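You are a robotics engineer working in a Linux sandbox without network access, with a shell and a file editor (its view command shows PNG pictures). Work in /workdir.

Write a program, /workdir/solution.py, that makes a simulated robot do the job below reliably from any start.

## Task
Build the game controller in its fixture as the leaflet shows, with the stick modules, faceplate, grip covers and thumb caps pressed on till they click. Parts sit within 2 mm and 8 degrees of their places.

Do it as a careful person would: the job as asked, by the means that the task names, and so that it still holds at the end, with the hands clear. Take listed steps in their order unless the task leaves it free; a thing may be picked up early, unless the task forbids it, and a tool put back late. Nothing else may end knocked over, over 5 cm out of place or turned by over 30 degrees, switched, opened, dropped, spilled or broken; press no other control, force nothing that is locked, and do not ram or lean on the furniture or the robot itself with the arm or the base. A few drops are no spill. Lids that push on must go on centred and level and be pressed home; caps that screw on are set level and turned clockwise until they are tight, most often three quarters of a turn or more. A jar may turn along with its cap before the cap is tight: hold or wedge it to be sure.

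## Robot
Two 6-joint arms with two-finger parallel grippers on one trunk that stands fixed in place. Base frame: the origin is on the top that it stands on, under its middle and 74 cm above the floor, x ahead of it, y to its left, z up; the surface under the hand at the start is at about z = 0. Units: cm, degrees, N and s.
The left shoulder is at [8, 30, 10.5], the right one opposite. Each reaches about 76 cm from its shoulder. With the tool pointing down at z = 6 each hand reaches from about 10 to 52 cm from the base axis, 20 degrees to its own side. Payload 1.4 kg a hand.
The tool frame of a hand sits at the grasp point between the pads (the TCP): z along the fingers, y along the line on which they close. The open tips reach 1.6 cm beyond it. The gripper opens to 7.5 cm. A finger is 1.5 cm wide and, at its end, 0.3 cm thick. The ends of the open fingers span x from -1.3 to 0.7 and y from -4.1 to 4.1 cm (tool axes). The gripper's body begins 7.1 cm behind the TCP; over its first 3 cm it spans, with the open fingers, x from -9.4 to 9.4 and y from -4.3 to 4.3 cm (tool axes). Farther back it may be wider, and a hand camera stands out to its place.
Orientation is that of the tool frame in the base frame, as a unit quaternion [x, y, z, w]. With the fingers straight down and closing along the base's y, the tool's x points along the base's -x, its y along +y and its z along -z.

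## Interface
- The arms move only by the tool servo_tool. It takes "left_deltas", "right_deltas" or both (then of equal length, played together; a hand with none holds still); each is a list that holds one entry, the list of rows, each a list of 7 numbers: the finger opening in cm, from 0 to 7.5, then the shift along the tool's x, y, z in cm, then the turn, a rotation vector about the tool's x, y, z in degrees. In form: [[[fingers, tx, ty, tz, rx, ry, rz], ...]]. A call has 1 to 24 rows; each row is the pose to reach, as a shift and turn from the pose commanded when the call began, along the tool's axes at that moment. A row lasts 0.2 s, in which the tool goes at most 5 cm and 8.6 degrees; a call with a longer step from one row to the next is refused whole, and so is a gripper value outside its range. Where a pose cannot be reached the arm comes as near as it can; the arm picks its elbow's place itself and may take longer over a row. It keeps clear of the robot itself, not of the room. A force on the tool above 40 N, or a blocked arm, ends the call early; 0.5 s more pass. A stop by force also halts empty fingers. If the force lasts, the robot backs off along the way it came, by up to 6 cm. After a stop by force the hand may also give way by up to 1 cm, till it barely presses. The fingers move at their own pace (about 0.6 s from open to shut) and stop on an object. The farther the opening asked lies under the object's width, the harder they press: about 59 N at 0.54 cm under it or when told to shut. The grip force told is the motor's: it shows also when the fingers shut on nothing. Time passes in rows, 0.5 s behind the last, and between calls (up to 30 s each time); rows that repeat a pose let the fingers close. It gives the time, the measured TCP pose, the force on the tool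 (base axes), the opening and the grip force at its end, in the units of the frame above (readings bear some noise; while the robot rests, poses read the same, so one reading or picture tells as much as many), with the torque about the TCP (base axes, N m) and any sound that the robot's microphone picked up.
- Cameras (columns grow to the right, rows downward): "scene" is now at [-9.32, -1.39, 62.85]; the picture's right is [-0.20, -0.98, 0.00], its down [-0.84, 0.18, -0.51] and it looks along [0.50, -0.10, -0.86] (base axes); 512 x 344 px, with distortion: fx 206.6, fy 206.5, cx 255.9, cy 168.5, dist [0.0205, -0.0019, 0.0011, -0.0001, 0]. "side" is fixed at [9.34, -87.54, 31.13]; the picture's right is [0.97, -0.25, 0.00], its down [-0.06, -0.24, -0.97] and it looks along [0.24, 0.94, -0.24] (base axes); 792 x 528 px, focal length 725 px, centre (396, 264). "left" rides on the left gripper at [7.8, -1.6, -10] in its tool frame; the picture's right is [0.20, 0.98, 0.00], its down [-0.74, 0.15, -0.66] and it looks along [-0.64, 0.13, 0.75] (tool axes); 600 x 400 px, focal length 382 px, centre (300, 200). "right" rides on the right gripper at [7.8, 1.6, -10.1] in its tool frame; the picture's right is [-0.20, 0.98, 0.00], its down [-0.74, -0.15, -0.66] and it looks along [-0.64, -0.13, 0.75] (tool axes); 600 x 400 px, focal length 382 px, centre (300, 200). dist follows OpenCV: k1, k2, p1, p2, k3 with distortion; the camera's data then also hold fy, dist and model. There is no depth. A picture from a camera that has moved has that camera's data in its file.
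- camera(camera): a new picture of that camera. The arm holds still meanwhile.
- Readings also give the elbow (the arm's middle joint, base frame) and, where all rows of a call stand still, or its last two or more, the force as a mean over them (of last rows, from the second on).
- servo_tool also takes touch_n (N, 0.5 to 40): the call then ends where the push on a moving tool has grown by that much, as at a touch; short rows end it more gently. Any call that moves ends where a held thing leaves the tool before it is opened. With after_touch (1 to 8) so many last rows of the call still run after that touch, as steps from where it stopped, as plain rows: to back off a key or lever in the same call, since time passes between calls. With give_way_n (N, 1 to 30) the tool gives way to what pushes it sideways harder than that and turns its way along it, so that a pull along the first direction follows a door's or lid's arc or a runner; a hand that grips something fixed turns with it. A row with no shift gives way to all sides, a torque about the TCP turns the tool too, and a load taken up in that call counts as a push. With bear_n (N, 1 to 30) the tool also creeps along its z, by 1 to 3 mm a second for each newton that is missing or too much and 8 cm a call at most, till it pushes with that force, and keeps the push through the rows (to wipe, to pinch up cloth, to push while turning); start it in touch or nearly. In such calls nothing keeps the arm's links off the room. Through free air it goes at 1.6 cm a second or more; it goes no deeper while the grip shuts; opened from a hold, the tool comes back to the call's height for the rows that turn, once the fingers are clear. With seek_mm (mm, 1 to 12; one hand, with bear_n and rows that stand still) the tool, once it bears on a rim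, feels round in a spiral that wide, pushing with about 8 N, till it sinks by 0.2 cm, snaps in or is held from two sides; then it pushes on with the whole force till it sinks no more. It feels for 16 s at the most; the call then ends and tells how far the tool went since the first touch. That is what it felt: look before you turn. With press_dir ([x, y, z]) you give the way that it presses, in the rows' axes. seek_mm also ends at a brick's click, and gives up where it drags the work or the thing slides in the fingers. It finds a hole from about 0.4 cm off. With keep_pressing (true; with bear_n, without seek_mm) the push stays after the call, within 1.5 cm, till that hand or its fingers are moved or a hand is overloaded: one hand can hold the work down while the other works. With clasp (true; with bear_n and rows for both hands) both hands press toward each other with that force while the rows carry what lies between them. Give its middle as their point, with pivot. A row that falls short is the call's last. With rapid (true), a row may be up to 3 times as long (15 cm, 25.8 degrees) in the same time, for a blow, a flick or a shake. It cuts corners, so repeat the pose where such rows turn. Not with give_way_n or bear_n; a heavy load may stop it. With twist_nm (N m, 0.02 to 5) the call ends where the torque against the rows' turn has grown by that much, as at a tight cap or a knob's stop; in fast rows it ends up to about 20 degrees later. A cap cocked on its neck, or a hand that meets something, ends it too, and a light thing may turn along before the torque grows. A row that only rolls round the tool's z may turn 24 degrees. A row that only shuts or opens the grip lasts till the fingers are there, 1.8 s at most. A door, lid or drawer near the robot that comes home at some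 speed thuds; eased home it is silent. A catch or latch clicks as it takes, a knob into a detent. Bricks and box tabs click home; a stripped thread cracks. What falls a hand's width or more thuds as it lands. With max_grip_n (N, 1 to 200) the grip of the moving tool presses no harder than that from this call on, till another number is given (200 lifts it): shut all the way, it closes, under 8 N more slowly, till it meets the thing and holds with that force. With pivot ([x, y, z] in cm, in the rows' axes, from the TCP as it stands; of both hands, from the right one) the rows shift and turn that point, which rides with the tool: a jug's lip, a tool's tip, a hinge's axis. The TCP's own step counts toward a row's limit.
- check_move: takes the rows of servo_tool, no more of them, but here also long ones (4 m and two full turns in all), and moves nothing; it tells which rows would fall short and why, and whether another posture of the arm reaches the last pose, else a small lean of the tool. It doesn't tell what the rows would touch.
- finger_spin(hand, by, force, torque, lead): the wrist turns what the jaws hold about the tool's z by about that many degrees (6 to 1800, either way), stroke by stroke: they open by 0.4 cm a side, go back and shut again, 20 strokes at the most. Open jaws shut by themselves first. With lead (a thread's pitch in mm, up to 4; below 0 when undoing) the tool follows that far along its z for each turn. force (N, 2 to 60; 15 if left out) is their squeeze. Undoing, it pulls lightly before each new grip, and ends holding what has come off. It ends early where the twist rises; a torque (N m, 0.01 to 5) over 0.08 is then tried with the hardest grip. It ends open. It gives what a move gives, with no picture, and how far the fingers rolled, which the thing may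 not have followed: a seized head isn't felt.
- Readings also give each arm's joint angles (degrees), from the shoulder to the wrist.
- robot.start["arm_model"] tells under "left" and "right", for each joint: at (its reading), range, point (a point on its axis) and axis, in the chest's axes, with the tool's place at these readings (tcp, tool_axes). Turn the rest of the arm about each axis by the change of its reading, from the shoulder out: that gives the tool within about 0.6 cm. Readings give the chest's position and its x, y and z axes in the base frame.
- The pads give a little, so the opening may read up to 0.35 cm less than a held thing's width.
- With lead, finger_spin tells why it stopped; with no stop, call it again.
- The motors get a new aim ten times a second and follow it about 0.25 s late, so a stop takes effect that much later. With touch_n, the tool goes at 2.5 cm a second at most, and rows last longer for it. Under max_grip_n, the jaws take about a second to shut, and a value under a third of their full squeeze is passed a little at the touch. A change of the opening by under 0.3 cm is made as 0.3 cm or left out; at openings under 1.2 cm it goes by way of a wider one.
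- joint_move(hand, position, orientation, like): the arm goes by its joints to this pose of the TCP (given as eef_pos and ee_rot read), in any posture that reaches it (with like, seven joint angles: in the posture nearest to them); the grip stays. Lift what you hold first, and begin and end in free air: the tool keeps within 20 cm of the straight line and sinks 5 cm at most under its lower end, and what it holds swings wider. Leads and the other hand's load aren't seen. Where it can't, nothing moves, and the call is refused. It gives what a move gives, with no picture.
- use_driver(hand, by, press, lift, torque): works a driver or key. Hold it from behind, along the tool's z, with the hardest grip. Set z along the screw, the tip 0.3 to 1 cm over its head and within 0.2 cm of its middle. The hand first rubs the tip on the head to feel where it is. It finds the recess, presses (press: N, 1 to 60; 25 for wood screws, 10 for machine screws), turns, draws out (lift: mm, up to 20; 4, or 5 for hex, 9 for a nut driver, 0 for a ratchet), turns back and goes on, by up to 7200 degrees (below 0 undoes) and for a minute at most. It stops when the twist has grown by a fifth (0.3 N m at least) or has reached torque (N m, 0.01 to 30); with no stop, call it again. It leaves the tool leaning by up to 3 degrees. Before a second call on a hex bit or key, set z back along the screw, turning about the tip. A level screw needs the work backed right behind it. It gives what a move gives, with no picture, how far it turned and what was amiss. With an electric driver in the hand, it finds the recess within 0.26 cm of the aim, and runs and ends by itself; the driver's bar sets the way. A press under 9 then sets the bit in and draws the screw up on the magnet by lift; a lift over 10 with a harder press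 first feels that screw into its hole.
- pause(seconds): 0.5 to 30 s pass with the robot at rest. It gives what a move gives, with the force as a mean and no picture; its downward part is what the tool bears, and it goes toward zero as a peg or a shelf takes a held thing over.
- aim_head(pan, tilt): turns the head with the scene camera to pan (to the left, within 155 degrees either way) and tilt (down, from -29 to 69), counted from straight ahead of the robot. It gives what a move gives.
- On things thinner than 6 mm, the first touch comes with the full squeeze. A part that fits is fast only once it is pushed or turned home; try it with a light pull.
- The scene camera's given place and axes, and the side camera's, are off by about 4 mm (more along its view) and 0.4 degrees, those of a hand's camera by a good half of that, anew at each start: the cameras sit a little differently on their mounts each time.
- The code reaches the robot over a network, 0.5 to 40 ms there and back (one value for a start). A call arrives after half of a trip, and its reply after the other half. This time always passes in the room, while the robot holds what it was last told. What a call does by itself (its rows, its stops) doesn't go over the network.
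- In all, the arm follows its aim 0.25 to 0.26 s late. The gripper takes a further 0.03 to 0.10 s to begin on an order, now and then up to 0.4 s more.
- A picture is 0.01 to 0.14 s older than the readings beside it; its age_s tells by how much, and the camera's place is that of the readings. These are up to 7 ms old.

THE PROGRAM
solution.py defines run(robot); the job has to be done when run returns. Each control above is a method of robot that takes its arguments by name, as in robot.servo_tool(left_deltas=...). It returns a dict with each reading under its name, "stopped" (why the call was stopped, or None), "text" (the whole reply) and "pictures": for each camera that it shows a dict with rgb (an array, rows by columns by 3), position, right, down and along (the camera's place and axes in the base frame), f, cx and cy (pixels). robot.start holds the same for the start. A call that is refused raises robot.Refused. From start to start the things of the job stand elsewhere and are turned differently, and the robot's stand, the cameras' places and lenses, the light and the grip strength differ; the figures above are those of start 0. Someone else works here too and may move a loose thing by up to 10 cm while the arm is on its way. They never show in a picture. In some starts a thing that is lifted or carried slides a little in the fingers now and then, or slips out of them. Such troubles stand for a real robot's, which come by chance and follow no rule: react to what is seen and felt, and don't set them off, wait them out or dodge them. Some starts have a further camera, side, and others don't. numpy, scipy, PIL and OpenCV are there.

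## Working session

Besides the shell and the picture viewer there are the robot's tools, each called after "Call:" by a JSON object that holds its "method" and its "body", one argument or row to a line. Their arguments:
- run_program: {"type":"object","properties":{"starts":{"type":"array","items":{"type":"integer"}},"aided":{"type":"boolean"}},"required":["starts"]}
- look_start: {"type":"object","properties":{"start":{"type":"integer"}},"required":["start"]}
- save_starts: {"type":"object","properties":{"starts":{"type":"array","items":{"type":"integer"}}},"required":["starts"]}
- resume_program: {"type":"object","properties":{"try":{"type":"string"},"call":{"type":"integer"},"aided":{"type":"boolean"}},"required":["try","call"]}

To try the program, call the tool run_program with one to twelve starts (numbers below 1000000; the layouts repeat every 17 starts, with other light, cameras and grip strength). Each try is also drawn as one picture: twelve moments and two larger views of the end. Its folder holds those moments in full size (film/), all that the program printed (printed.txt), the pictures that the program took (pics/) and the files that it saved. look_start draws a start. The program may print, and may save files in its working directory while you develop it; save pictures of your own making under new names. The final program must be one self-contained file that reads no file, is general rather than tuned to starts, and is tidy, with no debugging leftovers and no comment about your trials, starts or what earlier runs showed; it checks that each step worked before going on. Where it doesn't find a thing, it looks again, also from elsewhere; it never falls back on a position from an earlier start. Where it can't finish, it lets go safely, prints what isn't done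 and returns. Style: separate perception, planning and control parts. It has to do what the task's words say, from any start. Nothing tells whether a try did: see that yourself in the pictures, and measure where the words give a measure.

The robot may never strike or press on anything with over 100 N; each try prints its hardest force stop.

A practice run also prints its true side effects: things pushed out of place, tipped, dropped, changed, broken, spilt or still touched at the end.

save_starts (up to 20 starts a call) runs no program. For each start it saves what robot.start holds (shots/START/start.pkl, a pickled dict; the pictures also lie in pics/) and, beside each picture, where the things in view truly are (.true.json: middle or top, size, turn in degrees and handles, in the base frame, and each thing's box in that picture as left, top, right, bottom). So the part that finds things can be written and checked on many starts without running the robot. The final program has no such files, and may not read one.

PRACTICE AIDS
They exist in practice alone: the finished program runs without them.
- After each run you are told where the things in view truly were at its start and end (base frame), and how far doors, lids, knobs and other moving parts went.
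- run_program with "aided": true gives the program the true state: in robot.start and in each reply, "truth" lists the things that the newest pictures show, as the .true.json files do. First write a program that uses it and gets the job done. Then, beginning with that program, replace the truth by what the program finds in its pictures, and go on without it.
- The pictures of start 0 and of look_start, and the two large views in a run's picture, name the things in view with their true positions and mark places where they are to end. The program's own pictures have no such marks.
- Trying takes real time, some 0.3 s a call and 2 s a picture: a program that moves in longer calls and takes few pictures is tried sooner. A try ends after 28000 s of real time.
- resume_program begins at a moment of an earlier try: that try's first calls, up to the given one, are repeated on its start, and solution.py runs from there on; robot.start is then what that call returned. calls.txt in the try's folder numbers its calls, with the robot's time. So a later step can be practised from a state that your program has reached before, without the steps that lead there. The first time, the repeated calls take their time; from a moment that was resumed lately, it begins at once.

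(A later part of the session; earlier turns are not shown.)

View /workdir/dev/v/a.png

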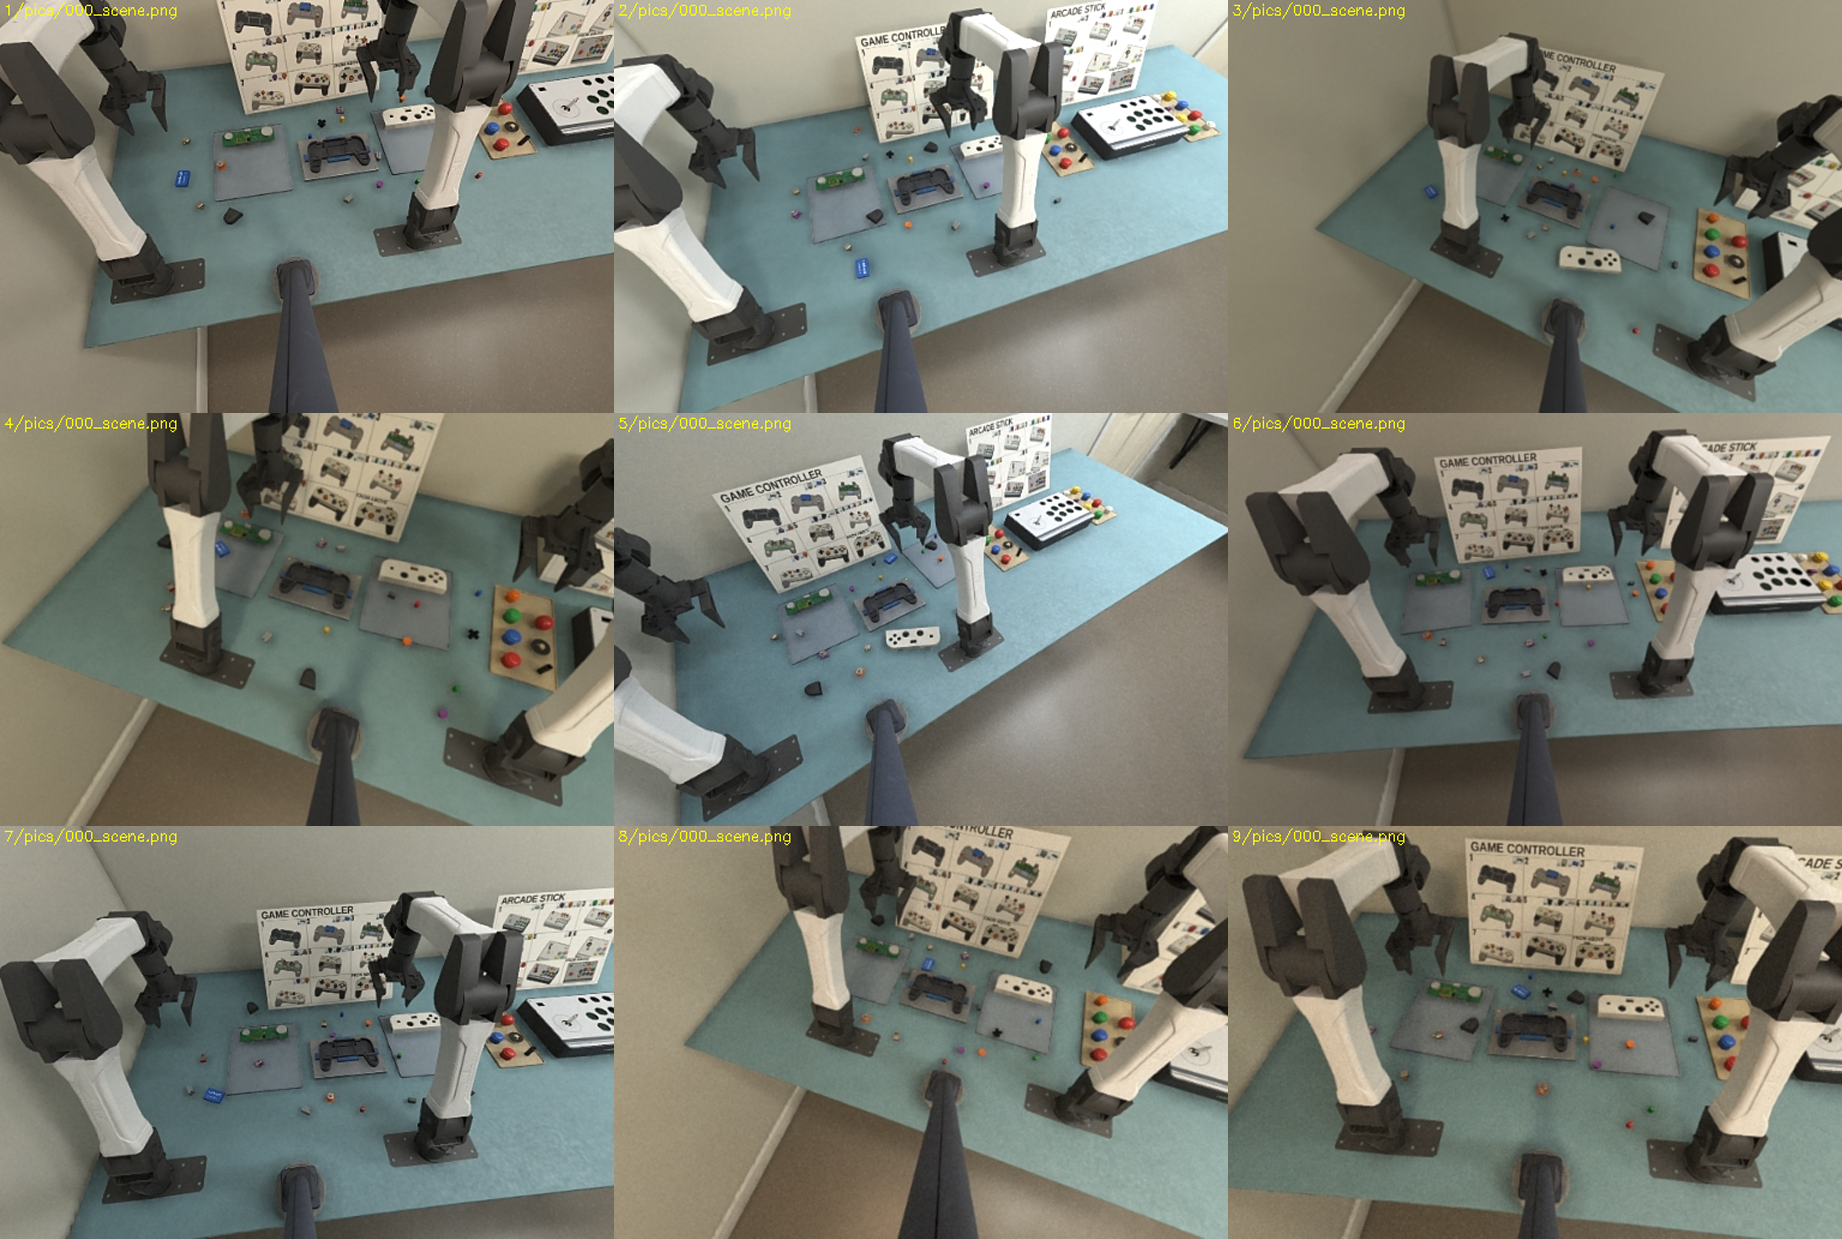

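View /workdir/dev/v/b.png

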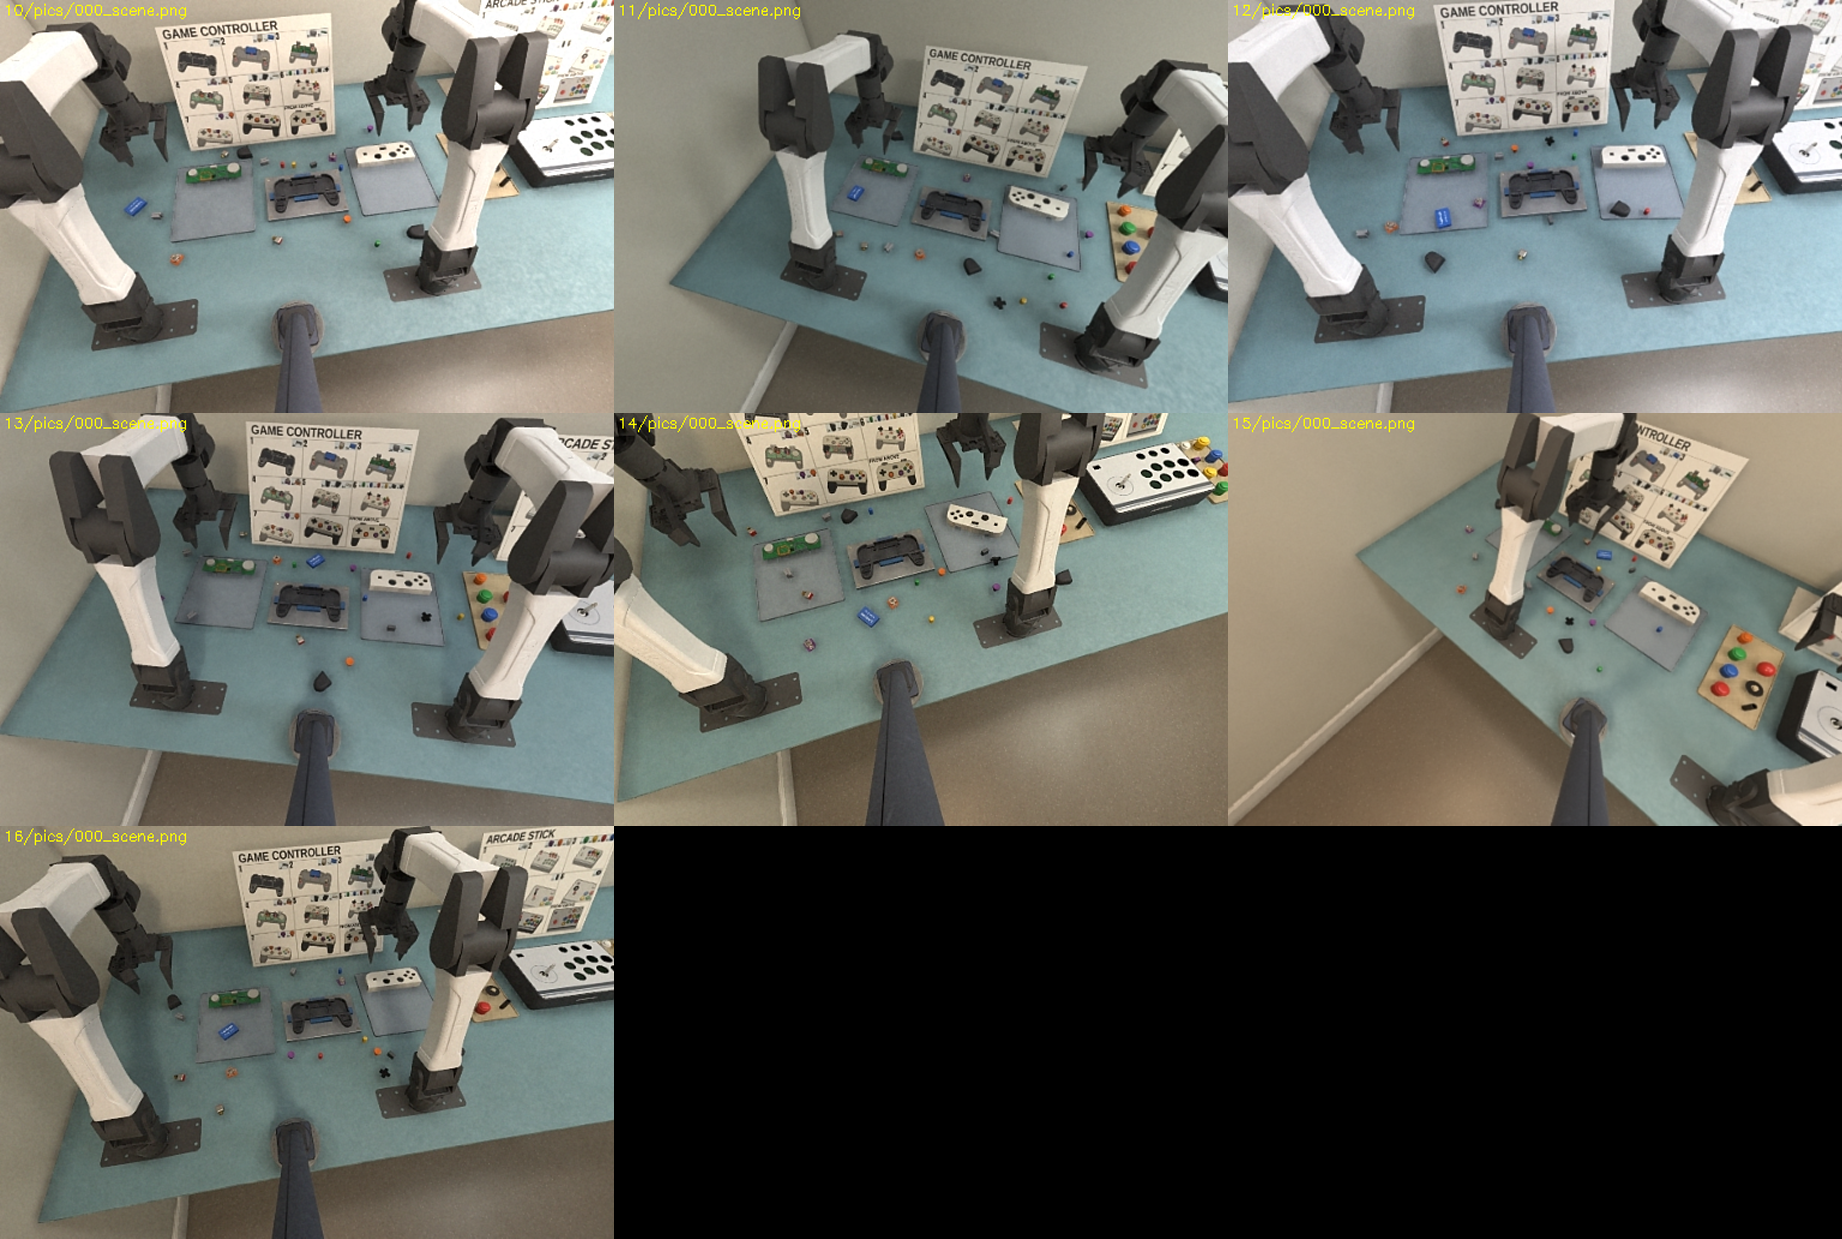

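```bash
cd /workdir; python3 - <<'E'
import json,glob,pickle
import collections
for s in range(17):
    T={}
    for f in glob.glob(f'shots/{s}/pics/*.true.json'):
        for t in json.load(open(f))['things']:
            T[(t['name'],tuple(t['centre']))]=t
    d=pickle.load(open(f'shots/{s}/start.pkl','rb'))
    sc=d['pictures']['scene']
    print('---',s,list(d['pictures']),d['left_eef_pos'],d['right_eef_pos'],d['chest position'],d['head pan, tilt'],sc['position'],sc['f'],sc['rgb'].shape,d['pictures']['left']['f'],d['pictures']['left']['rgb'].shape)
    print('; '.join(f"{''.join(w[:3] for w in k[0].split())} {k[1][0]:.0f},{k[1][1]:.0f},{T[k]['foot_top_z'][0]}"+(f" T{T[k]['tilt']}" if T[k]['tilt'] else '')+(f" y{T[k]['yaw']}" if 'plate' in k[0] or 'board' in k[0] else '') for k in sorted(T)))
E
```

```text
--- 0 ['scene', 'right', 'left', 'side'] [39.72, 29.42, 11.9] [39.83, -29.42, 12.51] [-0.01, 0.0, 10.5] [-11.8, 59.2] [-9.32 -1.39 62.85] 206.6 (344, 512, 3) 381.8 (400, 600, 3)
batpac 43,-12,0.0; blufacbut 31,-22,0.4; cenbut 45,-18,0.0; dirpad 43,-6,0.0; grefacbut 30,-28,0.4; lefgricov 34,21,0.4; maicirboa 42,17,1.3 y-90.0; orastimod 47,-1,0.0; orathucap 18,-6,0.0; redfacbut 20,-33,0.0; rummot 20,22,0.0; rummot 26,32,0.0; shobut 41,28,-0.1 T24; shobut 50,6,0.0; whifac 41,-29,0.4 y-90.0; yelfacbut 42,-2,0.0
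--- 1 ['scene', 'right', 'left', 'side'] [39.86, 29.45, 11.32] [39.77, -29.42, 12.47] [-0.01, 0.0, 10.47] [-9.6, 64.4] [-9.84 -1.04 62.15] 228.9 (344, 512, 3) 381.8 (400, 600, 3)
batpac 32,25,0.0; blufacbut 39,-10,0.0; cenbut 53,-41,0.0; dirpad 43,-14,0.0; grefacbut 20,-35,0.0; lefgricov 18,13,0.0; maicirboa 42,7,1.3 y-90.0; orastimod 34,15,0.4; orathucap 48,-40,0.0; redfacbut 19,-51,0.0; rummot 23,21,0.0; rummot 43,25,0.0; shobut 18,-16,0.0; shobut 29,-27,0.0; whifac 41,-39,0.4 y-90.0; yelfacbut 44,-20,0.0
--- 2 ['scene', 'right', 'left', 'side'] [39.79, 29.44, 12.01] [39.86, -29.51, 12.51] [-0.01, 0.01, 10.49] [-17.5, 58.9] [-9.46 -2.07 62.88] 213.5 (344, 512, 3) 381.8 (400, 600, 3)
batpac 13,6,0.0; blufacbut 15,-42,0.0; cenbut 16,-51,0.0; dirpad 47,-9,0.0; grefacbut 31,-43,0.4; lefgricov 26,-0,0.4; maicirboa 42,7,1.3 y-90.0; orastimod 62,-1,0.0; orathucap 21,-8,0.0; redfacbut 26,-48,0.4; rummot 19,8,0.0; rummot 41,20,0.0; shobut 17,-20,0.0; shobut 48,-2,0.0; whifac 41,-39,0.4 y-90.0; yelfacbut 43,-15,0.0
--- 3 ['scene', 'right', 'left', 'side'] [39.69, 29.4, 12.2] [39.54, -29.46, 12.61] [-0.01, -0.04, 10.5] [23.4, 56.7] [-9.48  2.83 63.15] 201.1 (344, 512, 3) 381.8 (400, 600, 3)
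batpac 19,52,0.0; blufacbut 30,-5,0.4; cenbut 25,-22,0.0; dirpad 19,25,0.0; lefgricov 45,52,0.0; maicirboa 42,37,1.3 y-90.0; orastimod 46,11,0.0; orathucap 44,5,0.0; purstimod 33,56,0.0; redfacbut 6,-16,0.0; rummot 22,13,0.0; rummot 43,24,0.0; shobut 18,16,0.0; shobut 47,21,0.0; whifac 17,-1,0.0 y-72.0; yelfacbut 43,15,0.0
--- 4 ['scene', 'right', 'left', 'side'] [39.8, 29.35, 11.33] [39.74, -29.45, 12.5] [0.0, -0.0, 10.49] [19.2, 60.4] [-9.69  2.2  62.7 ] 255.6 (344, 512, 3) 381.8 (400, 600, 3)
batpac 34,41,0.4; blufacbut 43,-23,0.0; cenbut 35,-4,0.4; dirpad 30,-23,0.0; grefacbut 17,-21,0.0; lefgricov 32,56,0.0; maicirboa 42,37,1.3 y-90.0; orastimod 49,41,0.0; orathucap 24,-9,0.0; redfacbut 34,-10,0.4; rummot 14,45,0.0; rummot 20,47,0.0; shobut 15,20,0.0; shobut 45,12,0.0; whifac 42,-7,0.4 y-86.0; yelfacbut 21,8,0.0
--- 5 ['scene', 'right', 'left', 'side'] [39.79, 29.39, 11.78] [39.78, -29.38, 12.47] [0.01, 0.01, 10.49] [-30.4, 59.0] [-10.09  -3.46  62.87] 193.5 (344, 512, 3) 381.8 (400, 600, 3)
batpac 49,-25,0.0; blufacbut 51,-46,0.4; cenbut 50,-19,0.0; dirpad 21,-41,0.0; grefacbut 46,-37,0.4; lefgricov 17,13,0.0; maicirboa 45,6,1.3 y-92.0; orastimod 15,1,0.0; orathucap 39,-41,0.4; redfacbut 38,-50,0.4; rummot 20,-3,0.0; rummot 38,18,0.0; shobut 18,-34,0.0; shobut 35,12,0.4; whifac 16,-16,0.0 y65.0; yelfacbut 42,-18,0.0
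--- 6 ['scene', 'right', 'left', 'side'] [39.77, 29.38, 11.73] [39.79, -29.36, 12.52] [0.01, 0.01, 10.51] [-3.1, 59.6] [-9.23 -0.37 62.8 ] 202.3 (344, 512, 3) 381.8 (400, 600, 3)
batpac 45,13,0.0; blufacbut 47,7,0.0; cenbut 37,-33,0.0; dirpad 43,-5,0.0; grefacbut 20,-4,0.0; lefgricov 29,46,0.0; maicirboa 42,28,1.3 y-85.0; orastimod 22,29,0.0; orathucap 33,-33,0.0; purstimod 19,0,0.0; redfacbut 31,-9,0.0; rummot 14,13,0.0; rummot 20,24,0.0; shobut 10,1,0.0; shobut 45,-0,0.0; whifac 41,-19,0.4 y-90.0
--- 7 ['scene', 'right', 'left', 'side'] [39.69, 29.38, 11.77] [39.73, -29.4, 12.53] [0.01, 0.0, 10.5] [-6.2, 50.7] [-8.33 -0.83 63.93] 219.8 (344, 512, 3) 381.8 (400, 600, 3)
batpac 23,20,0.0; blufacbut 47,-18,0.0; cenbut 17,-30,0.0; dirpad 37,-53,0.0; grefacbut 30,-31,0.4; lefgricov 54,12,0.0; maicirboa 42,7,1.3 y-90.0; orastimod 20,-10,0.0; orathucap 42,-25,0.0; redfacbut 16,-17,0.0; rummot 35,24,0.0; rummot 44,-11,0.0; shobut 17,-3,0.0; shobut 26,26,0.0; whifac 41,-39,0.4 y-90.0; yelfacbut 54,-43,0.0
--- 8 ['scene', 'right', 'left', 'side'] [39.72, 29.42, 11.68] [39.84, -29.45, 12.44] [0.0, -0.01, 10.49] [18.4, 66.3] [-10.35   1.88  62.04] 197.3 (344, 512, 3) 381.8 (400, 600, 3)
batpac 36,15,0.0; blufacbut 27,-20,0.4; cenbut 26,-3,0.0; dirpad 19,-10,0.4; grefacbut 16,-21,0.0; lefgricov 49,37,0.0; maicirboa 37,32,1.3 y-90.0; orastimod 13,26,0.0; orathucap 13,-7,0.0; redfacbut 8,1,0.0; rummot 10,16,0.0; rummot 42,17,0.0; shobut 31,21,0.0; shobut 45,24,0.0; whifac 36,-14,0.4 y-90.0; yelfacbut 39,5,0.0
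--- 9 ['scene', 'right', 'left', 'side'] [39.69, 29.39, 11.77] [39.75, -29.43, 12.52] [0.0, -0.0, 10.49] [4.8, 55.9] [-8.84  0.6  63.24] 257.8 (344, 512, 3) 381.8 (400, 600, 3)
batpac 45,8,0.0; blufacbut 50,6,0.0; cenbut 33,-34,0.0; dirpad 44,2,0.0; grefacbut 15,-22,0.0; lefgricov 33,19,0.4; maicirboa 42,25,1.3 y-97.0; orastimod 18,1,0.0; orathucap 30,-18,0.4; redfacbut 12,-17,0.0; rummot 18,31,0.0; rummot 29,26,0.4; shobut 24,43,0.0; shobut 40,-0,0.0; whifac 41,-19,0.4 y-90.0; yelfacbut 31,-8,0.0
--- 10 ['scene', 'right', 'left', 'side'] [39.73, 29.41, 11.7] [39.75, -29.38, 12.51] [-0.01, -0.01, 10.5] [-8.3, 58.5] [-9.17 -1.   62.93] 240.0 (344, 512, 3) 381.8 (400, 600, 3)
batpac 35,37,0.0; blufacbut 39,-17,0.0; cenbut 41,-10,0.0; grefacbut 16,-20,0.0; lefgricov 48,9,0.0; maicirboa 42,17,1.3 y-90.0; orastimod 19,25,0.0; orathucap 23,-15,0.0; purstimod 43,-15,0.0; redfacbut 42,-1,0.0; rummot 20,2,0.0; rummot 48,15,0.0; shobut 31,31,0.0; shobut 44,4,0.0; whifac 41,-29,0.4 y-90.0; yelfacbut 42,-4,0.0
--- 11 ['scene', 'right', 'left', 'side'] [39.71, 29.36, 11.16] [39.81, -29.38, 12.43] [0.01, 0.03, 10.51] [15.1, 55.5] [-9.02  1.88 63.3 ] 225.8 (344, 512, 3) 381.8 (400, 600, 3)
batpac 30,32,0.4; blufacbut 27,-26,0.4; cenbut 48,-25,0.0; dirpad 10,-11,0.0; grefacbut 20,-22,0.0; lefgricov 56,28,0.0; maicirboa 42,27,1.3 y-90.0; orastimod 17,9,0.0; orathucap 53,-31,0.0; redfacbut 14,-25,0.0; rummot 15,23,0.0; rummot 17,31,0.0; shobut 17,17,0.0; shobut 28,-8,0.0; whifac 40,-18,0.4 y83.0; yelfacbut 12,-16,0.0
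--- 12 ['scene', 'right', 'left', 'side'] [39.69, 29.42, 11.75] [39.79, -29.43, 12.46] [-0.01, 0.01, 10.5] [-5.8, 58.6] [-9.14 -0.7  62.91] 253.1 (344, 512, 3) 381.8 (400, 600, 3)
batpac 26,17,0.4; blufacbut 50,-17,0.0; cenbut 23,-7,0.0; dirpad 47,-10,0.0; grefacbut 41,-16,0.0; lefgricov 16,19,0.0; maicirboa 42,17,1.3 y-90.0; orastimod 26,29,0.0; orathucap 45,-0,0.0; redfacbut 23,-29,0.4; rummot 16,0,0.0; rummot 50,18,0.0; shobut 24,35,0.0; shobut 44,4,0.0; whifac 39,-30,0.4 y-95.0; yelfacbut 27,-43,0.0
--- 13 ['scene', 'right', 'left', 'side'] [39.75, 29.31, 11.65] [39.81, -29.44, 12.5] [0.01, -0.02, 10.5] [5.7, 58.5] [-9.14  0.69 62.92] 242.5 (344, 512, 3) 381.8 (400, 600, 3)
batpac 47,4,0.0; cenbut 27,-16,0.4; dirpad 30,-25,0.4; grefacbut 44,10,0.0; maicirboa 42,27,1.3 y-90.0; orastimod 46,15,0.0; orathucap 17,-7,0.0; purstimod 30,44,0.0; purthucap 45,-7,0.0; redfacbut 51,-23,0.0; rummot 22,5,0.0; rummot 55,26,0.0; shobut 25,33,0.4; shobut 46,41,0.0; whifac 41,-19,0.4 y-90.0; yelfacbut 32,-34,0.0
--- 14 ['scene', 'right', 'left', 'side'] [39.64, 29.45, 12.28] [39.83, -29.47, 12.45] [-0.01, 0.0, 10.5] [-16.3, 67.2] [-10.39  -1.64  61.97] 236.1 (344, 512, 3) 381.8 (400, 600, 3)
batpac 17,3,0.0; blufacbut 48,-5,0.0; cenbut 26,-30,0.4; dirpad 23,-31,-0.6 T44; grefacbut 23,-11,0.0; lefgricov 48,2,0.0; maicirboa 42,17,1.3 y-90.0; orastimod 19,-4,0.0; orathucap 24,-17,0.0; redfacbut 40,-43,0.0; rummot 27,16,0.4; rummot 50,27,0.0; shobut 34,19,0.4; shobut 49,7,0.0; whifac 36,-31,0.4 y55.0; yelfacbut 12,-11,0.0
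--- 15 ['scene', 'right', 'left', 'side'] [39.75, 29.4, 11.72] [39.79, -29.37, 12.48] [0.01, -0.02, 10.5] [39.4, 61.4] [-10.93   4.16  62.59] 211.0 (344, 512, 3) 381.8 (400, 600, 3)
batpac 46,23,0.0; blufacbut 32,-3,0.4; cenbut 46,13,0.0; dirpad 19,17,0.0; grefacbut 13,4,0.0; lefgricov 41,64,0.0; maicirboa 44,46,1.3 y-94.0; orastimod 8,48,0.0; orathucap 18,23,0.0; redfacbut 50,14,0.0; rummot 17,38,0.0; rummot 47,30,0.0; shobut 19,53,0.0; shobut 21,33,0.0; whifac 42,-1,0.4 y-91.0; yelfacbut 39,21,0.0
--- 16 ['scene', 'right', 'left', 'side'] [39.84, 29.44, 11.34] [39.8, -29.44, 12.44] [-0.0, 0.0, 10.51] [-8.7, 58.2] [-9.15 -1.05 62.96] 226.2 (344, 512, 3) 381.8 (400, 600, 3)
batpac 31,14,0.4; blufacbut 47,-20,0.0; cenbut 17,-27,0.0; dirpad 13,-23,0.0; grefacbut 20,-46,0.0; lefgricov 43,29,0.0; maicirboa 41,12,1.3 y-91.0; orastimod 19,13,0.0; orathucap 18,-23,0.0; redfacbut 20,-9,0.0; rummot 10,16,0.0; rummot 20,26,0.0; shobut 38,27,0.0; shobut 49,-6,0.0; whifac 41,-34,0.4 y-90.0; yelfacbut 23,-21,0.0
```

Call:
{"method": "look_start", "body": {
  "start": 3
}}

```text
time_s: 0.0
left_eef_pos: [39.69, 29.4, 12.2]
left_ee_rot: [-0.001, 1.0, -0.005, -0.004]
left_contact_force: [-0.7, -1.0, 0.1]
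left_ft_torque: [0.03, 0.0, -0.04]
left_grip_width: 7.49
left_grasp_force: 0.1
left_joint angles: [0.6, 24.8, 0.0, 75.1, 80.5, 89.4, 0.7]
left_elbow: [19.13, 29.89, 34.51]
right_eef_pos: [39.54, -29.46, 12.61]
right_ee_rot: [-0.009, 1.0, 0.007, -0.007]
right_contact_force: [-0.1, 0.0, -0.5]
right_ft_torque: [0.0, 0.0, 0.0]
right_grip_width: 7.49
right_grasp_force: 0.0
right_joint angles: [0.6, 25.0, 0.0, 73.8, 82.0, 89.2, -0.4]
right_elbow: [19.2, -29.9, 34.41]
chest position: [-0.01, -0.04, 10.5]
chest axes: [[1.0, 0.0, 0.0], [0.0, 1.0, 0.0], [0.0, 0.0, 1.0]]
head pan, tilt: [23.4, 56.7]
pictures: runs/002_start3/pics/000_scene.png, runs/002_start3/pics/000_right.png, runs/002_start3/pics/000_left.png, runs/002_start3/pics/000_side.png
```

View /workdir/runs/002_start3/pics/000_side.png

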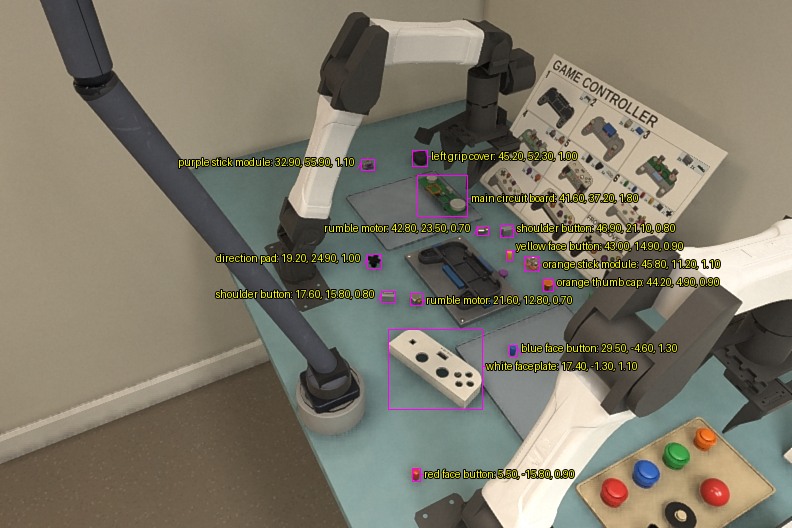

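```bash
cd /workdir; mkdir -p dev/exp; cat > dev/xlib.py <<'E'
import numpy as np, time, os, pickle, json
from scipy.spatial.transform import Rotation as Rot
def rv(v): return Rot.from_rotvec(np.radians(v)).as_matrix()
DOWN=np.diag([-1.,1.,-1.])
def pose(p,R):
    T=np.eye(4);T[:3,:3]=R;T[:3,3]=p;return T
def ori(yaw=0,tilt=0,roll=0):
    # tilt>0: fingers point forward (along heading yaw)
    return rv([0,0,yaw])@rv([0,-tilt,0])@DOWN@rv([0,0,roll])
def meas(r,h): return pose(r[h+'_eef_pos'],Rot.from_quat(r[h+'_ee_rot']).as_matrix())
class Kin:
    def __init__(s,m,chest):
        idx=[0,1,3,4,5,6]
        s.at=np.array(m['at'])[idx]; s.rng=np.array(m['range'])[idx]
        s.pt=np.array(m['point'])[idx]+chest; ax=np.array(m['axis'])[idx]; s.ax=ax/np.linalg.norm(ax,axis=1)[:,None]
        R=Rot.from_matrix(np.array(m['tool_axes']).T).as_matrix()
        s.T0=pose(np.array(m['tcp'])+chest,R)
    def fk(s,q,jac=False):
        T=np.eye(4);P=[];A=[]
        for i in range(6):
            P.append(T[:3,:3]@s.pt[i]+T[:3,3]);A.append(T[:3,:3]@s.ax[i])
            R=rv(s.ax[i]*(q[i]-s.at[i])); T=T@pose(s.pt[i]-R@s.pt[i],R)
        T=T@s.T0
        if not jac: return T
        P=np.array(P);A=np.array(A)
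        return T,np.vstack([np.cross(A,T[:3,3]-P).T,A.T])
    def ik(s,T,q0=None):
        q=(s.at if q0 is None else np.array(q0,float)).copy()
        for _ in range(100):
            C,J=s.fk(q,True)
            e=np.r_[T[:3,3]-C[:3,3],20*Rot.from_matrix(T[:3,:3]@C[:3,:3].T).as_rotvec()]
            if np.abs(e).max()<1e-3: return q,True
            J=J.copy();J[3:]*=20
            d=np.degrees(np.linalg.solve(J.T@J+0.5*np.eye(6),J.T@e))
            d*=min(1,15/np.abs(d).max())
            q=np.clip(q+d,s.rng[:,0],s.rng[:,1])
        return q,False
class X:
    def __init__(s,robot):
        s.rb=robot;s.r=robot.start;s.log=[]
        s.cmd={h:meas(s.r,h) for h in('left','right')}
        s.grip={h:7.5 for h in s.cmd}
        s.n=0
    def call(s,name,**k):
        t=time.time();r=getattr(s.rb,name)(**k);dt=time.time()-t
        s.r=r
        s.log.append((name,k,{a:b for a,b in r.items() if a!='pictures'},{c:{a:b for a,b in p.items() if a!='rgb'} for c,p in r.get('pictures',{}).items()},dt,{h:T.copy() for h,T in s.cmd.items()}))
        return r
    def rows(s,h,T,grip=None,v=4.,w=7.5,hold=0):
        if grip is not None: s.grip[h]=grip
        D=np.linalg.inv(s.cmd[h])@T
        r=np.degrees(Rot.from_matrix(D[:3,:3]).as_rotvec());t=D[:3,3]
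        n=int(max(1,np.ceil(np.linalg.norm(t)/v),np.ceil(np.linalg.norm(r)/w)))
        R=[[s.grip[h],*(t*k/n),*(r*k/n)] for k in range(1,n+1)]
        R+= [R[-1]]*hold
        return [[float(x) for x in a] for a in R]
    def go(s,h,T,grip=None,v=4.,w=7.5,hold=0,**k):
        R=s.rows(h,T,grip,v,w,hold)
        if len(R)>24:
            a=np.array(R[19]);M=s.cmd[h]@pose(a[1:4],rv(a[4:]))
            s.go(h,M,grip,v,w); return s.go(h,T,grip,v,w,hold,**k)
        s.cmd[h]=T.copy()
        r=s.call('servo_tool',**{h+'_deltas':[R]},**k)
        if r['stopped']: print('STOP',r['stopped'])
        return r
    def pic(s,c,tag=''):
        import cv2
        r=s.call('camera',camera=c);p=r['pictures'][c]
        s.n+=1
        return p
    def save(s,f='log.pkl'): pickle.dump(s.log,open(f,'wb'))
E
cat > dev/mk.sh <<'E'
#!/bin/bash
cat /workdir/dev/xlib.py /workdir/dev/exp/$1.py > /workdir/solution.py
E
chmod +x dev/mk.sh
cat > dev/t1.py <<'E'
import sys;sys.path.insert(0,'/workdir/dev')
from xlib import *
d=pickle.load(open('/workdir/shots/0/start.pkl','rb'))
K=Kin(d['arm_model']['right'],np.array(d['chest position']))
print(K.fk(K.at),meas(d,'right'))
for z in (1.5,4,8,12,16,20):
  for tilt in (0,10,20,30,45):
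    ok=[x for x in range(8,80,1) if K.ik(pose([x,-30,z],ori(0,tilt)))[1]]
    print(z,tilt,(ok[0]-6,ok[-1]-6) if ok else None)
for roll in (90,180):
    for z in (1.5,6,12):
        ok=[x for x in range(8,80,1) if K.ik(pose([x,-30,z],ori(0,0,min(roll,115))))[1]]
        print(roll,z,(ok[0]-6,ok[-1]-6) if ok else None)
E
python3 dev/t1.py
```

```text
[[-9.99962036e-01  4.38821350e-03 -7.52798847e-03  3.98400000e+01]
 [ 4.31195244e-03  9.99939527e-01  1.01168311e-02 -2.94000000e+01]
 [ 7.57192804e-03  1.00839867e-02 -9.99920486e-01  1.25200000e+01]
 [ 0.00000000e+00  0.00000000e+00  0.00000000e+00  1.00000000e+00]] [[-9.99960002e-01  4.03981821e-03 -7.97964092e-03  3.98300000e+01]
 [ 3.95982181e-03  9.99942003e-01  1.00155493e-02 -2.94200000e+01]
 [ 8.01963912e-03  9.98355074e-03 -9.99918004e-01  1.25100000e+01]
 [ 0.00000000e+00  0.00000000e+00  0.00000000e+00  1.00000000e+00]]
1.5 0 (2, 46)
1.5 10 (2, 51)
1.5 20 (2, 55)
1.5 30 (6, 59)
1.5 45 (13, 66)
4 0 (2, 45)
4 10 (2, 50)
4 20 (2, 54)
4 30 (4, 59)
4 45 (12, 65)
8 0 (2, 42)
8 10 (3, 48)
8 20 (3, 52)
8 30 (3, 57)
8 45 (9, 64)
12 0 (6, 39)
12 10 (5, 45)
12 20 (5, 50)
12 30 (4, 55)
12 45 (4, 62)
16 0 (13, 32)
16 10 (9, 41)
16 20 (7, 48)
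16 30 (6, 53)
16 45 (4, 60)
20 0 None
20 10 (16, 34)
20 20 (11, 44)
20 30 (8, 50)
20 45 (5, 58)
90 1.5 (2, 50)
90 6 (2, 48)
90 12 (9, 43)
180 1.5 (2, 52)
180 6 (5, 50)
180 12 (11, 45)
```

```bash
cd /workdir; cat > dev/exp/e1.py <<'E'
def run(robot):
    x=X(robot)
    print(os.getcwd(),os.cpu_count(),[k for k in robot.start])
    print(json.dumps(robot.start.get('truth'))[:3000])
    h='right'
    def show(r): print(r['time_s'],r[h+'_eef_pos'],np.round(x.cmd[h][:3,3],2),r[h+'_contact_force'],r[h+'_joint angles'],list(r['pictures']),round(x.log[-1][4],2))
    r=x.go(h,pose([36,-25,18],ori(0,30)));show(r);print(r['text'])
    for p,yaw,tilt in [([42,-8,20],5,35),([48,-16,18],10,35),([48,-8,18],10,35),([47,1,18],15,35),([47,1,12],15,30),([47,-8,12],10,30),([47,-17,12],10,30),([44,-17,7],10,20),([44,-8,7],10,20),([44,1,7],15,20),
        ([36,-6,14],10,0),([35,-6,8],0,0),([37,-6,10],0,-20),([35,-10,7],0,-20),([35,-2,7],0,-20),([32,-6,8],80,-10),([30,-6,8],-70,0)]:
        r=x.go(h,pose(p,ori(yaw,tilt)));show(r)
        x.pic(h);show(x.r)
    print(x.r['text'])
    print(json.dumps(x.r.get('truth'))[:3000])
    x.save()
E
dev/mk.sh e1
```

```text
(no output)
```

Call:
{"method": "run_program", "body": {
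  "starts": [0],
  "aided": true
}}

```text
start 0: the program crashed; ended at 3 s after 3 calls; force stops 0; side effects: none; picture: runs/003_start0/film.png
truly, at the start (base frame, cm): battery pack middle [43.4, -12.3, 0.5], turned -24.0 degrees; main circuit board middle [41.6, 17.2, 1.8], turned -90.0 degrees; rumble motor middle [19.7, 21.7, 0.7], turned 141.0 degrees; shoulder button middle [41.1, 28.2, 1.1], turned -147.0 degrees; rumble motor middle [26.4, 32.1, 0.7], turned 128.0 degrees; shoulder button middle [50.0, 6.1, 0.8], turned 97.0 degrees; yellow face button middle [42.1, -2.3, 0.9], turned -110.0 degrees; red face button middle [20.4, -33.1, 0.9], turned -147.0 degrees; blue face button middle [31.4, -22.1, 1.3], turned 135.0 degrees; green face button middle [30.3, -28.2, 1.3], turned 12.0 degrees; direction pad middle [43.0, -6.2, 1.0], turned 174.0 degrees; centre button middle [45.0, -17.5, 0.8], turned 21.0 degrees; white faceplate middle [40.9, -29.2, 1.5], turned -90.0 degrees; orange stick module middle [46.7, -0.8, 1.1], turned -163.0 degrees; orange thumb cap middle [18.0, -6.2, 0.9], turned 178.0 degrees; left grip cover middle [33.8, 20.7, 1.4], turned 116.0 degrees
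truly, at the end (base frame, cm): battery pack middle [43.4, -12.3, 0.5], turned -24.0 degrees; main circuit board middle [41.6, 17.2, 1.8], turned -90.0 degrees; rumble motor middle [19.7, 21.7, 0.7], turned 141.0 degrees; shoulder button middle [41.1, 28.2, 1.1], turned -147.0 degrees; rumble motor middle [26.4, 32.1, 0.7], turned 128.0 degrees; shoulder button middle [50.0, 6.1, 0.8], turned 97.0 degrees; yellow face button middle [42.1, -2.3, 0.9], turned -110.0 degrees; red face button middle [20.4, -33.1, 0.9], turned -147.0 degrees; blue face button middle [31.4, -22.1, 1.3], turned 135.0 degrees; green face button middle [30.3, -28.2, 1.3], turned 12.0 degrees; direction pad middle [43.0, -6.2, 1.0], turned 174.0 degrees; centre button middle [45.0, -17.5, 0.8], turned 21.0 degrees; white faceplate middle [40.9, -29.2, 1.5], turned -90.0 degrees; orange stick module middle [46.7, -0.8, 1.1], turned -163.0 degrees; orange thumb cap middle [18.0, -6.2, 0.9], turned 178.0 degrees; left grip cover middle [33.8, 20.7, 1.4], turned 116.0 degrees
[30.3, -28.2, 1.3], "size": [1.1, 1.1, 1.8], "yaw": 12.0, "tilt": 0, "foot_top_z": [0.4, 2.2]}, {"name": "direction pad", "centre": [43.0, -6.2, 1.0], "size": [2.6, 2.6, 2.0], "yaw": 174.0, "tilt": 0, "foot_top_z": [0.0, 2.0]}, {"name": "centre button", "centre": [45.0, -17.5, 0.8], "size": [1.8, 0.9, 1.6], "yaw": 21.0, "tilt": 0, "foot_top_z": [0.0, 1.6]}, {"name": "white faceplate", "centre": [40.9, -29.2, 1.5], "size": [15.8, 5.7, 2.1], "yaw": -90.0, "tilt": 0, "foot_top_z": [0.4, 2.5]}, {"name": "orange stick module", "centre": [46.7, -0.8, 1.1], "size": [2.4, 2.1, 2.2], "yaw": -163.0, "tilt": 0, "foot_top_z": [0.0, 2.2]}, {"name": "orange thumb cap", "centre": [18.0, -6.2, 0.9], "size": [1.8, 1.8, 1.8], "yaw": 178.0, "tilt":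 0, "foot_top_z": [0.0, 1.8]}, {"name": "left grip cover", "centre": [33.8, 20.7, 1.4], "size": [3.6, 3.8, 1.9], "yaw": 116.0, "tilt": 0, "foot_top_z": [0.4, 2.3]}]
1.6 [35.52, -25.11, 17.91] [ 36. -25.  18.] [1.8, -1.1, 2.2] [10.5, -9.0, 0.0, 102.2, 59.3, 94.0, 8.3] [] 0.3
time_s: 1.6
left_eef_pos: [39.73, 29.38, 11.9]
left_ee_rot: [-0.003, 1.0, -0.006, -0.002]
left_contact_force: [0.0, 0.6, 0.2]
left_ft_torque: [0.02, 0.0, 0.0]
left_grip_width: 7.5
left_grasp_force: 0.2
left_joint angles: [0.6, 24.7, 0.0, 75.7, 79.8, 89.3, 0.9]
left_elbow: [19.1, 29.9, 34.52]
right_eef_pos: [35.52, -25.11, 17.91]
right_ee_rot: [-0.01, 0.97, 0.006, 0.241]
right_contact_force: [1.8, -1.1, 2.2]
right_ft_torque: [-0.01, 0.01, 0.04]
right_grip_width: 7.5
right_grasp_force: 0.0
right_joint angles: [10.5, -9.0, 0.0, 102.2, 59.3, 94.0, 8.3]
right_elbow: [3.9, -30.39, 36.59]
right joints allow a turn about the tool's z of: [110.0, -130.0]
chest position: [-0.01, 0.0, 10.5]
chest axes: [[1.0, 0.0, 0.0], [0.0, 1.0, 0.0], [0.0, 0.0, 1.0]]
head pan, tilt: [-11.8, 59.2]
3.1 [42.03, -7.92, 20.19] [42. -8. 20.] [-1.0, -0.8, -2.8] [35.2, 13.8, 0.0, 75.4, 58.4, 105.6, 24.8] [] 0.31
Traceback (most recent call last):
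  File "solution.py", line 82, in run
    x.pic(h);show(x.r)
             ~~~~^^^^^
  File "solution.py", line 77, in show
    def show(r): print(r['time_s'],r[h+'_eef_pos'],np.round(x.cmd[h][:3,3],2),r[h+'_contact_force'],r[h+'_joint angles'],list(r['pictures']),round(x.log[-1][4],2))
                       ~^^^^^^^^^^
KeyError: 'time_s'
```

```bash
cd /workdir; head -c 300 runs/003_start0/printed.txt; echo; ls -R runs/003_start0; python3 - <<'E'
s=open('dev/xlib.py').read()
s=s.replace("        s.r=r\n        s.log","        if 'time_s' in r: s.r=r\n        s.last=r\n        s.log")
open('dev/xlib.py','w').write(s)
s=open('dev/exp/e1.py').read()
s=s.replace("x.pic(h);show(x.r)","x.pic(h);print(x.log[-1][4])").replace("print(x.r['text'])","print(x.last['text'],list(x.last))").replace("print(json.dumps(robot.start.get('truth'))[:3000])","").replace("print(json.dumps(x.r.get('truth'))[:3000])","print(json.dumps(x.last.get('truth'))[:3000])").replace(";print(r['text'])","")
open('dev/exp/e1.py','w').write(s)
E
dev/mk.sh e1
```

```text
/workdir/runs/003_start0 2 ['stopped', 'text', 'time_s', 'left_eef_pos', 'left_ee_rot', 'left_contact_force', 'left_ft_torque', 'left_grip_width', 'left_grasp_force', 'left_joint angles', 'left_elbow', 'right_eef_pos', 'right_ee_rot', 'right_contact_force', 'right_ft_torque', 'right_grip_width', 'ri
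runs/003_start0:
calls.txt
film
film.png
pics
printed.txt
solution.py

runs/003_start0/film:
00_0s.png
01_0s.png
02_0s.png
03_0s.png
04_0s.png
05_0s.png
06_3s.png
07_3s.png
08_3s.png
09_3s.png
10_3s.png
11_3s.png

runs/003_start0/pics:
000_left.json
000_left.png
000_right.json
000_right.png
000_scene.json
000_scene.png
000_side.json
000_side.png
003_right.json
003_right.png
```

Call:
{"method": "run_program", "body": {
  "starts": [0],
  "aided": true
}}

```text
start 0: the program ran to its end; ended at 26 s after 35 calls; force stops 0; side effects: none; picture: runs/004_start0/film.png
truly, at the start (base frame, cm): battery pack middle [43.4, -12.3, 0.5], turned -24.0 degrees; main circuit board middle [41.6, 17.2, 1.8], turned -90.0 degrees; rumble motor middle [19.7, 21.7, 0.7], turned 141.0 degrees; shoulder button middle [41.1, 28.2, 1.1], turned -147.0 degrees; rumble motor middle [26.4, 32.1, 0.7], turned 128.0 degrees; shoulder button middle [50.0, 6.1, 0.8], turned 97.0 degrees; yellow face button middle [42.1, -2.3, 0.9], turned -110.0 degrees; red face button middle [20.4, -33.1, 0.9], turned -147.0 degrees; blue face button middle [31.4, -22.1, 1.3], turned 135.0 degrees; green face button middle [30.3, -28.2, 1.3], turned 12.0 degrees; direction pad middle [43.0, -6.2, 1.0], turned 174.0 degrees; centre button middle [45.0, -17.5, 0.8], turned 21.0 degrees; white faceplate middle [40.9, -29.2, 1.5], turned -90.0 degrees; orange stick module middle [46.7, -0.8, 1.1], turned -163.0 degrees; orange thumb cap middle [18.0, -6.2, 0.9], turned 178.0 degrees; left grip cover middle [33.8, 20.7, 1.4], turned 116.0 degrees
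truly, at the end (base frame, cm): battery pack middle [43.4, -12.3, 0.5], turned -24.0 degrees; main circuit board middle [41.6, 17.2, 1.8], turned -90.0 degrees; rumble motor middle [19.7, 21.7, 0.7], turned 141.0 degrees; shoulder button middle [41.1, 28.2, 1.1], turned -147.0 degrees; rumble motor middle [26.4, 32.1, 0.7], turned 128.0 degrees; shoulder button middle [50.0, 6.1, 0.8], turned 97.0 degrees; yellow face button middle [42.1, -2.3, 0.9], turned -110.0 degrees; red face button middle [20.4, -33.1, 0.9], turned -147.0 degrees; blue face button middle [31.4, -22.1, 1.3], turned 135.0 degrees; green face button middle [30.3, -28.2, 1.3], turned 12.0 degrees; direction pad middle [43.0, -6.2, 1.0], turned 174.0 degrees; centre button middle [45.0, -17.5, 0.8], turned 21.0 degrees; white faceplate middle [40.9, -29.2, 1.5], turned -90.0 degrees; orange stick module middle [46.7, -0.8, 1.1], turned -163.0 degrees; orange thumb cap middle [18.0, -6.2, 0.9], turned 178.0 degrees; left grip cover middle [33.8, 20.7, 1.4], turned 116.0 degrees
 36.0] [] 0.29
0.2647261619567871
21.4 [33.94, -3.13, 5.22] [32. -6.  8.] [5.0, 6.4, 3.3] [51.9, 30.9, 0.0, 83.0, 61.2, 102.7, -23.9] [] 0.71
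0.31760573387145996
26.3 [30.29, -5.64, 4.46] [30. -6.  8.] [2.6, 0.9, 0.3] [41.5, 7.9, 0.0, 114.9, 49.2, 96.8, 109.8] [] 1.23
0.4504868984222412
taken ['stopped', 'text', 'taken', 'truth', 'pictures']
[{"name": "battery pack", "centre": [43.4, -12.3, 0.5], "size": [4.6, 3.0, 0.9], "yaw": -24.0, "tilt": 0, "foot_top_z": [0.0, 0.9]}, {"name": "main circuit board", "centre": [41.6, 17.2, 1.8], "size": [14.4, 4.4, 1.0], "yaw": -90.0, "tilt": 0, "foot_top_z": [1.3, 2.3]}, {"name": "rumble motor", "centre": [19.7, 21.7, 0.7], "size": [1.6, 2.1, 1.5], "yaw": 141.0, "tilt": 0, "foot_top_z": [0.0, 1.5]}, {"name": "shoulder button", "centre": [41.1, 28.2, 1.1], "size": [2.4, 1.3, 1.6], "yaw": -147.0, "tilt": 24, "foot_top_z": [-0.1, 2.4]}, {"name": "rumble motor", "centre": [26.4, 32.1, 0.7], "size": [1.6, 2.1, 1.5], "yaw": 128.0, "tilt": 0, "foot_top_z": [0.0, 1.5]}, {"name": "shoulder button", "centre": [50.0, 6.1, 0.8], "size": [2.4, 1.3, 1.6], "yaw": 97.0, "tilt": 0, "foot_top_z": [0.0, 1.6]}, {"name": "yellow face button", "centre": [42.1, -2.3, 0.9], "size": [1.1, 1.1, 1.8], "yaw": -110.0, "tilt": 0, "foot_top_z": [0.0, 1.8]}, {"name": "red face button", "centre": [20.4, -33.1, 0.9], "size": [1.1, 1.1, 1.8], "yaw": -147.0, "tilt": 0, "foot_top_z": [0.0, 1.8]}, {"name": "blue face button", "centre": [31.4, -22.1, 1.3], "size": [1.1, 1.1, 1.8], "yaw": 135.0, "tilt": 0, "foot_top_z": [0.4, 2.2]}, {"name": "green face button", "centre": [30.3, -28.2, 1.3], "size": [1.1, 1.1, 1.8], "yaw": 12.0, "tilt": 0, "foot_top_z": [0.4, 2.2]}, {"name": "direction pad", "centre": [43.0, -6.2, 1.0], "size": [2.6, 2.6, 2.0], "yaw": 174.0, "tilt": 0, "foot_top_z": [0.0, 2.0]}, {"name": "centre button", "centre": [45.0, -17.5, 0.8], "size": [1.8, 0.9, 1.6], "yaw": 21.0, "tilt": 0, "foot_top_z":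 [0.0, 1.6]}, {"name": "white faceplate", "centre": [40.9, -29.2, 1.5], "size": [15.8, 5.7, 2.1], "yaw": -90.0, "tilt": 0, "foot_top_z": [0.4, 2.5]}, {"name": "orange stick module", "centre": [46.7, -0.8, 1.1], "size": [2.4, 2.1, 2.2], "yaw": -163.0, "tilt": 0, "foot_top_z": [0.0, 2.2]}, {"name": "orange thumb cap", "centre": [18.0, -6.2, 0.9], "size": [1.8, 1.8, 1.8], "yaw": 178.0, "tilt": 0, "foot_top_z": [0.0, 1.8]}, {"name": "left grip cover", "centre": [33.8, 20.7, 1.4], "size": [3.6, 3.8, 1.9], "yaw": 116.0, "tilt": 0, "foot_top_z": [0.4, 2.3]}]
```

```bash
cd /workdir; ls runs/*/pics | tail -70
```

```text
runs/002_start3/pics:
000_left.json
000_left.png
000_right.json
000_right.png
000_scene.json
000_scene.png
000_side.json
000_side.png

runs/003_start0/pics:
000_left.json
000_left.png
000_right.json
000_right.png
000_scene.json
000_scene.png
000_side.json
000_side.png
003_right.json
003_right.png

runs/004_start0/pics:
000_left.json
000_left.png
000_right.json
000_right.png
000_scene.json
000_scene.png
000_side.json
000_side.png
003_right.json
003_right.png
005_right.json
005_right.png
008_right.json
008_right.png
010_right.json
010_right.png
012_right.json
012_right.png
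014_right.json
014_right.png
016_right.json
016_right.png
019_right.json
019_right.png
021_right.json
021_right.png
023_right.json
023_right.png
025_right.json
025_right.png
027_right.json
027_right.png
030_right.json
030_right.png
032_right.json
032_right.png
034_right.json
034_right.png
036_right.json
036_right.png
039_right.json
039_right.png
```

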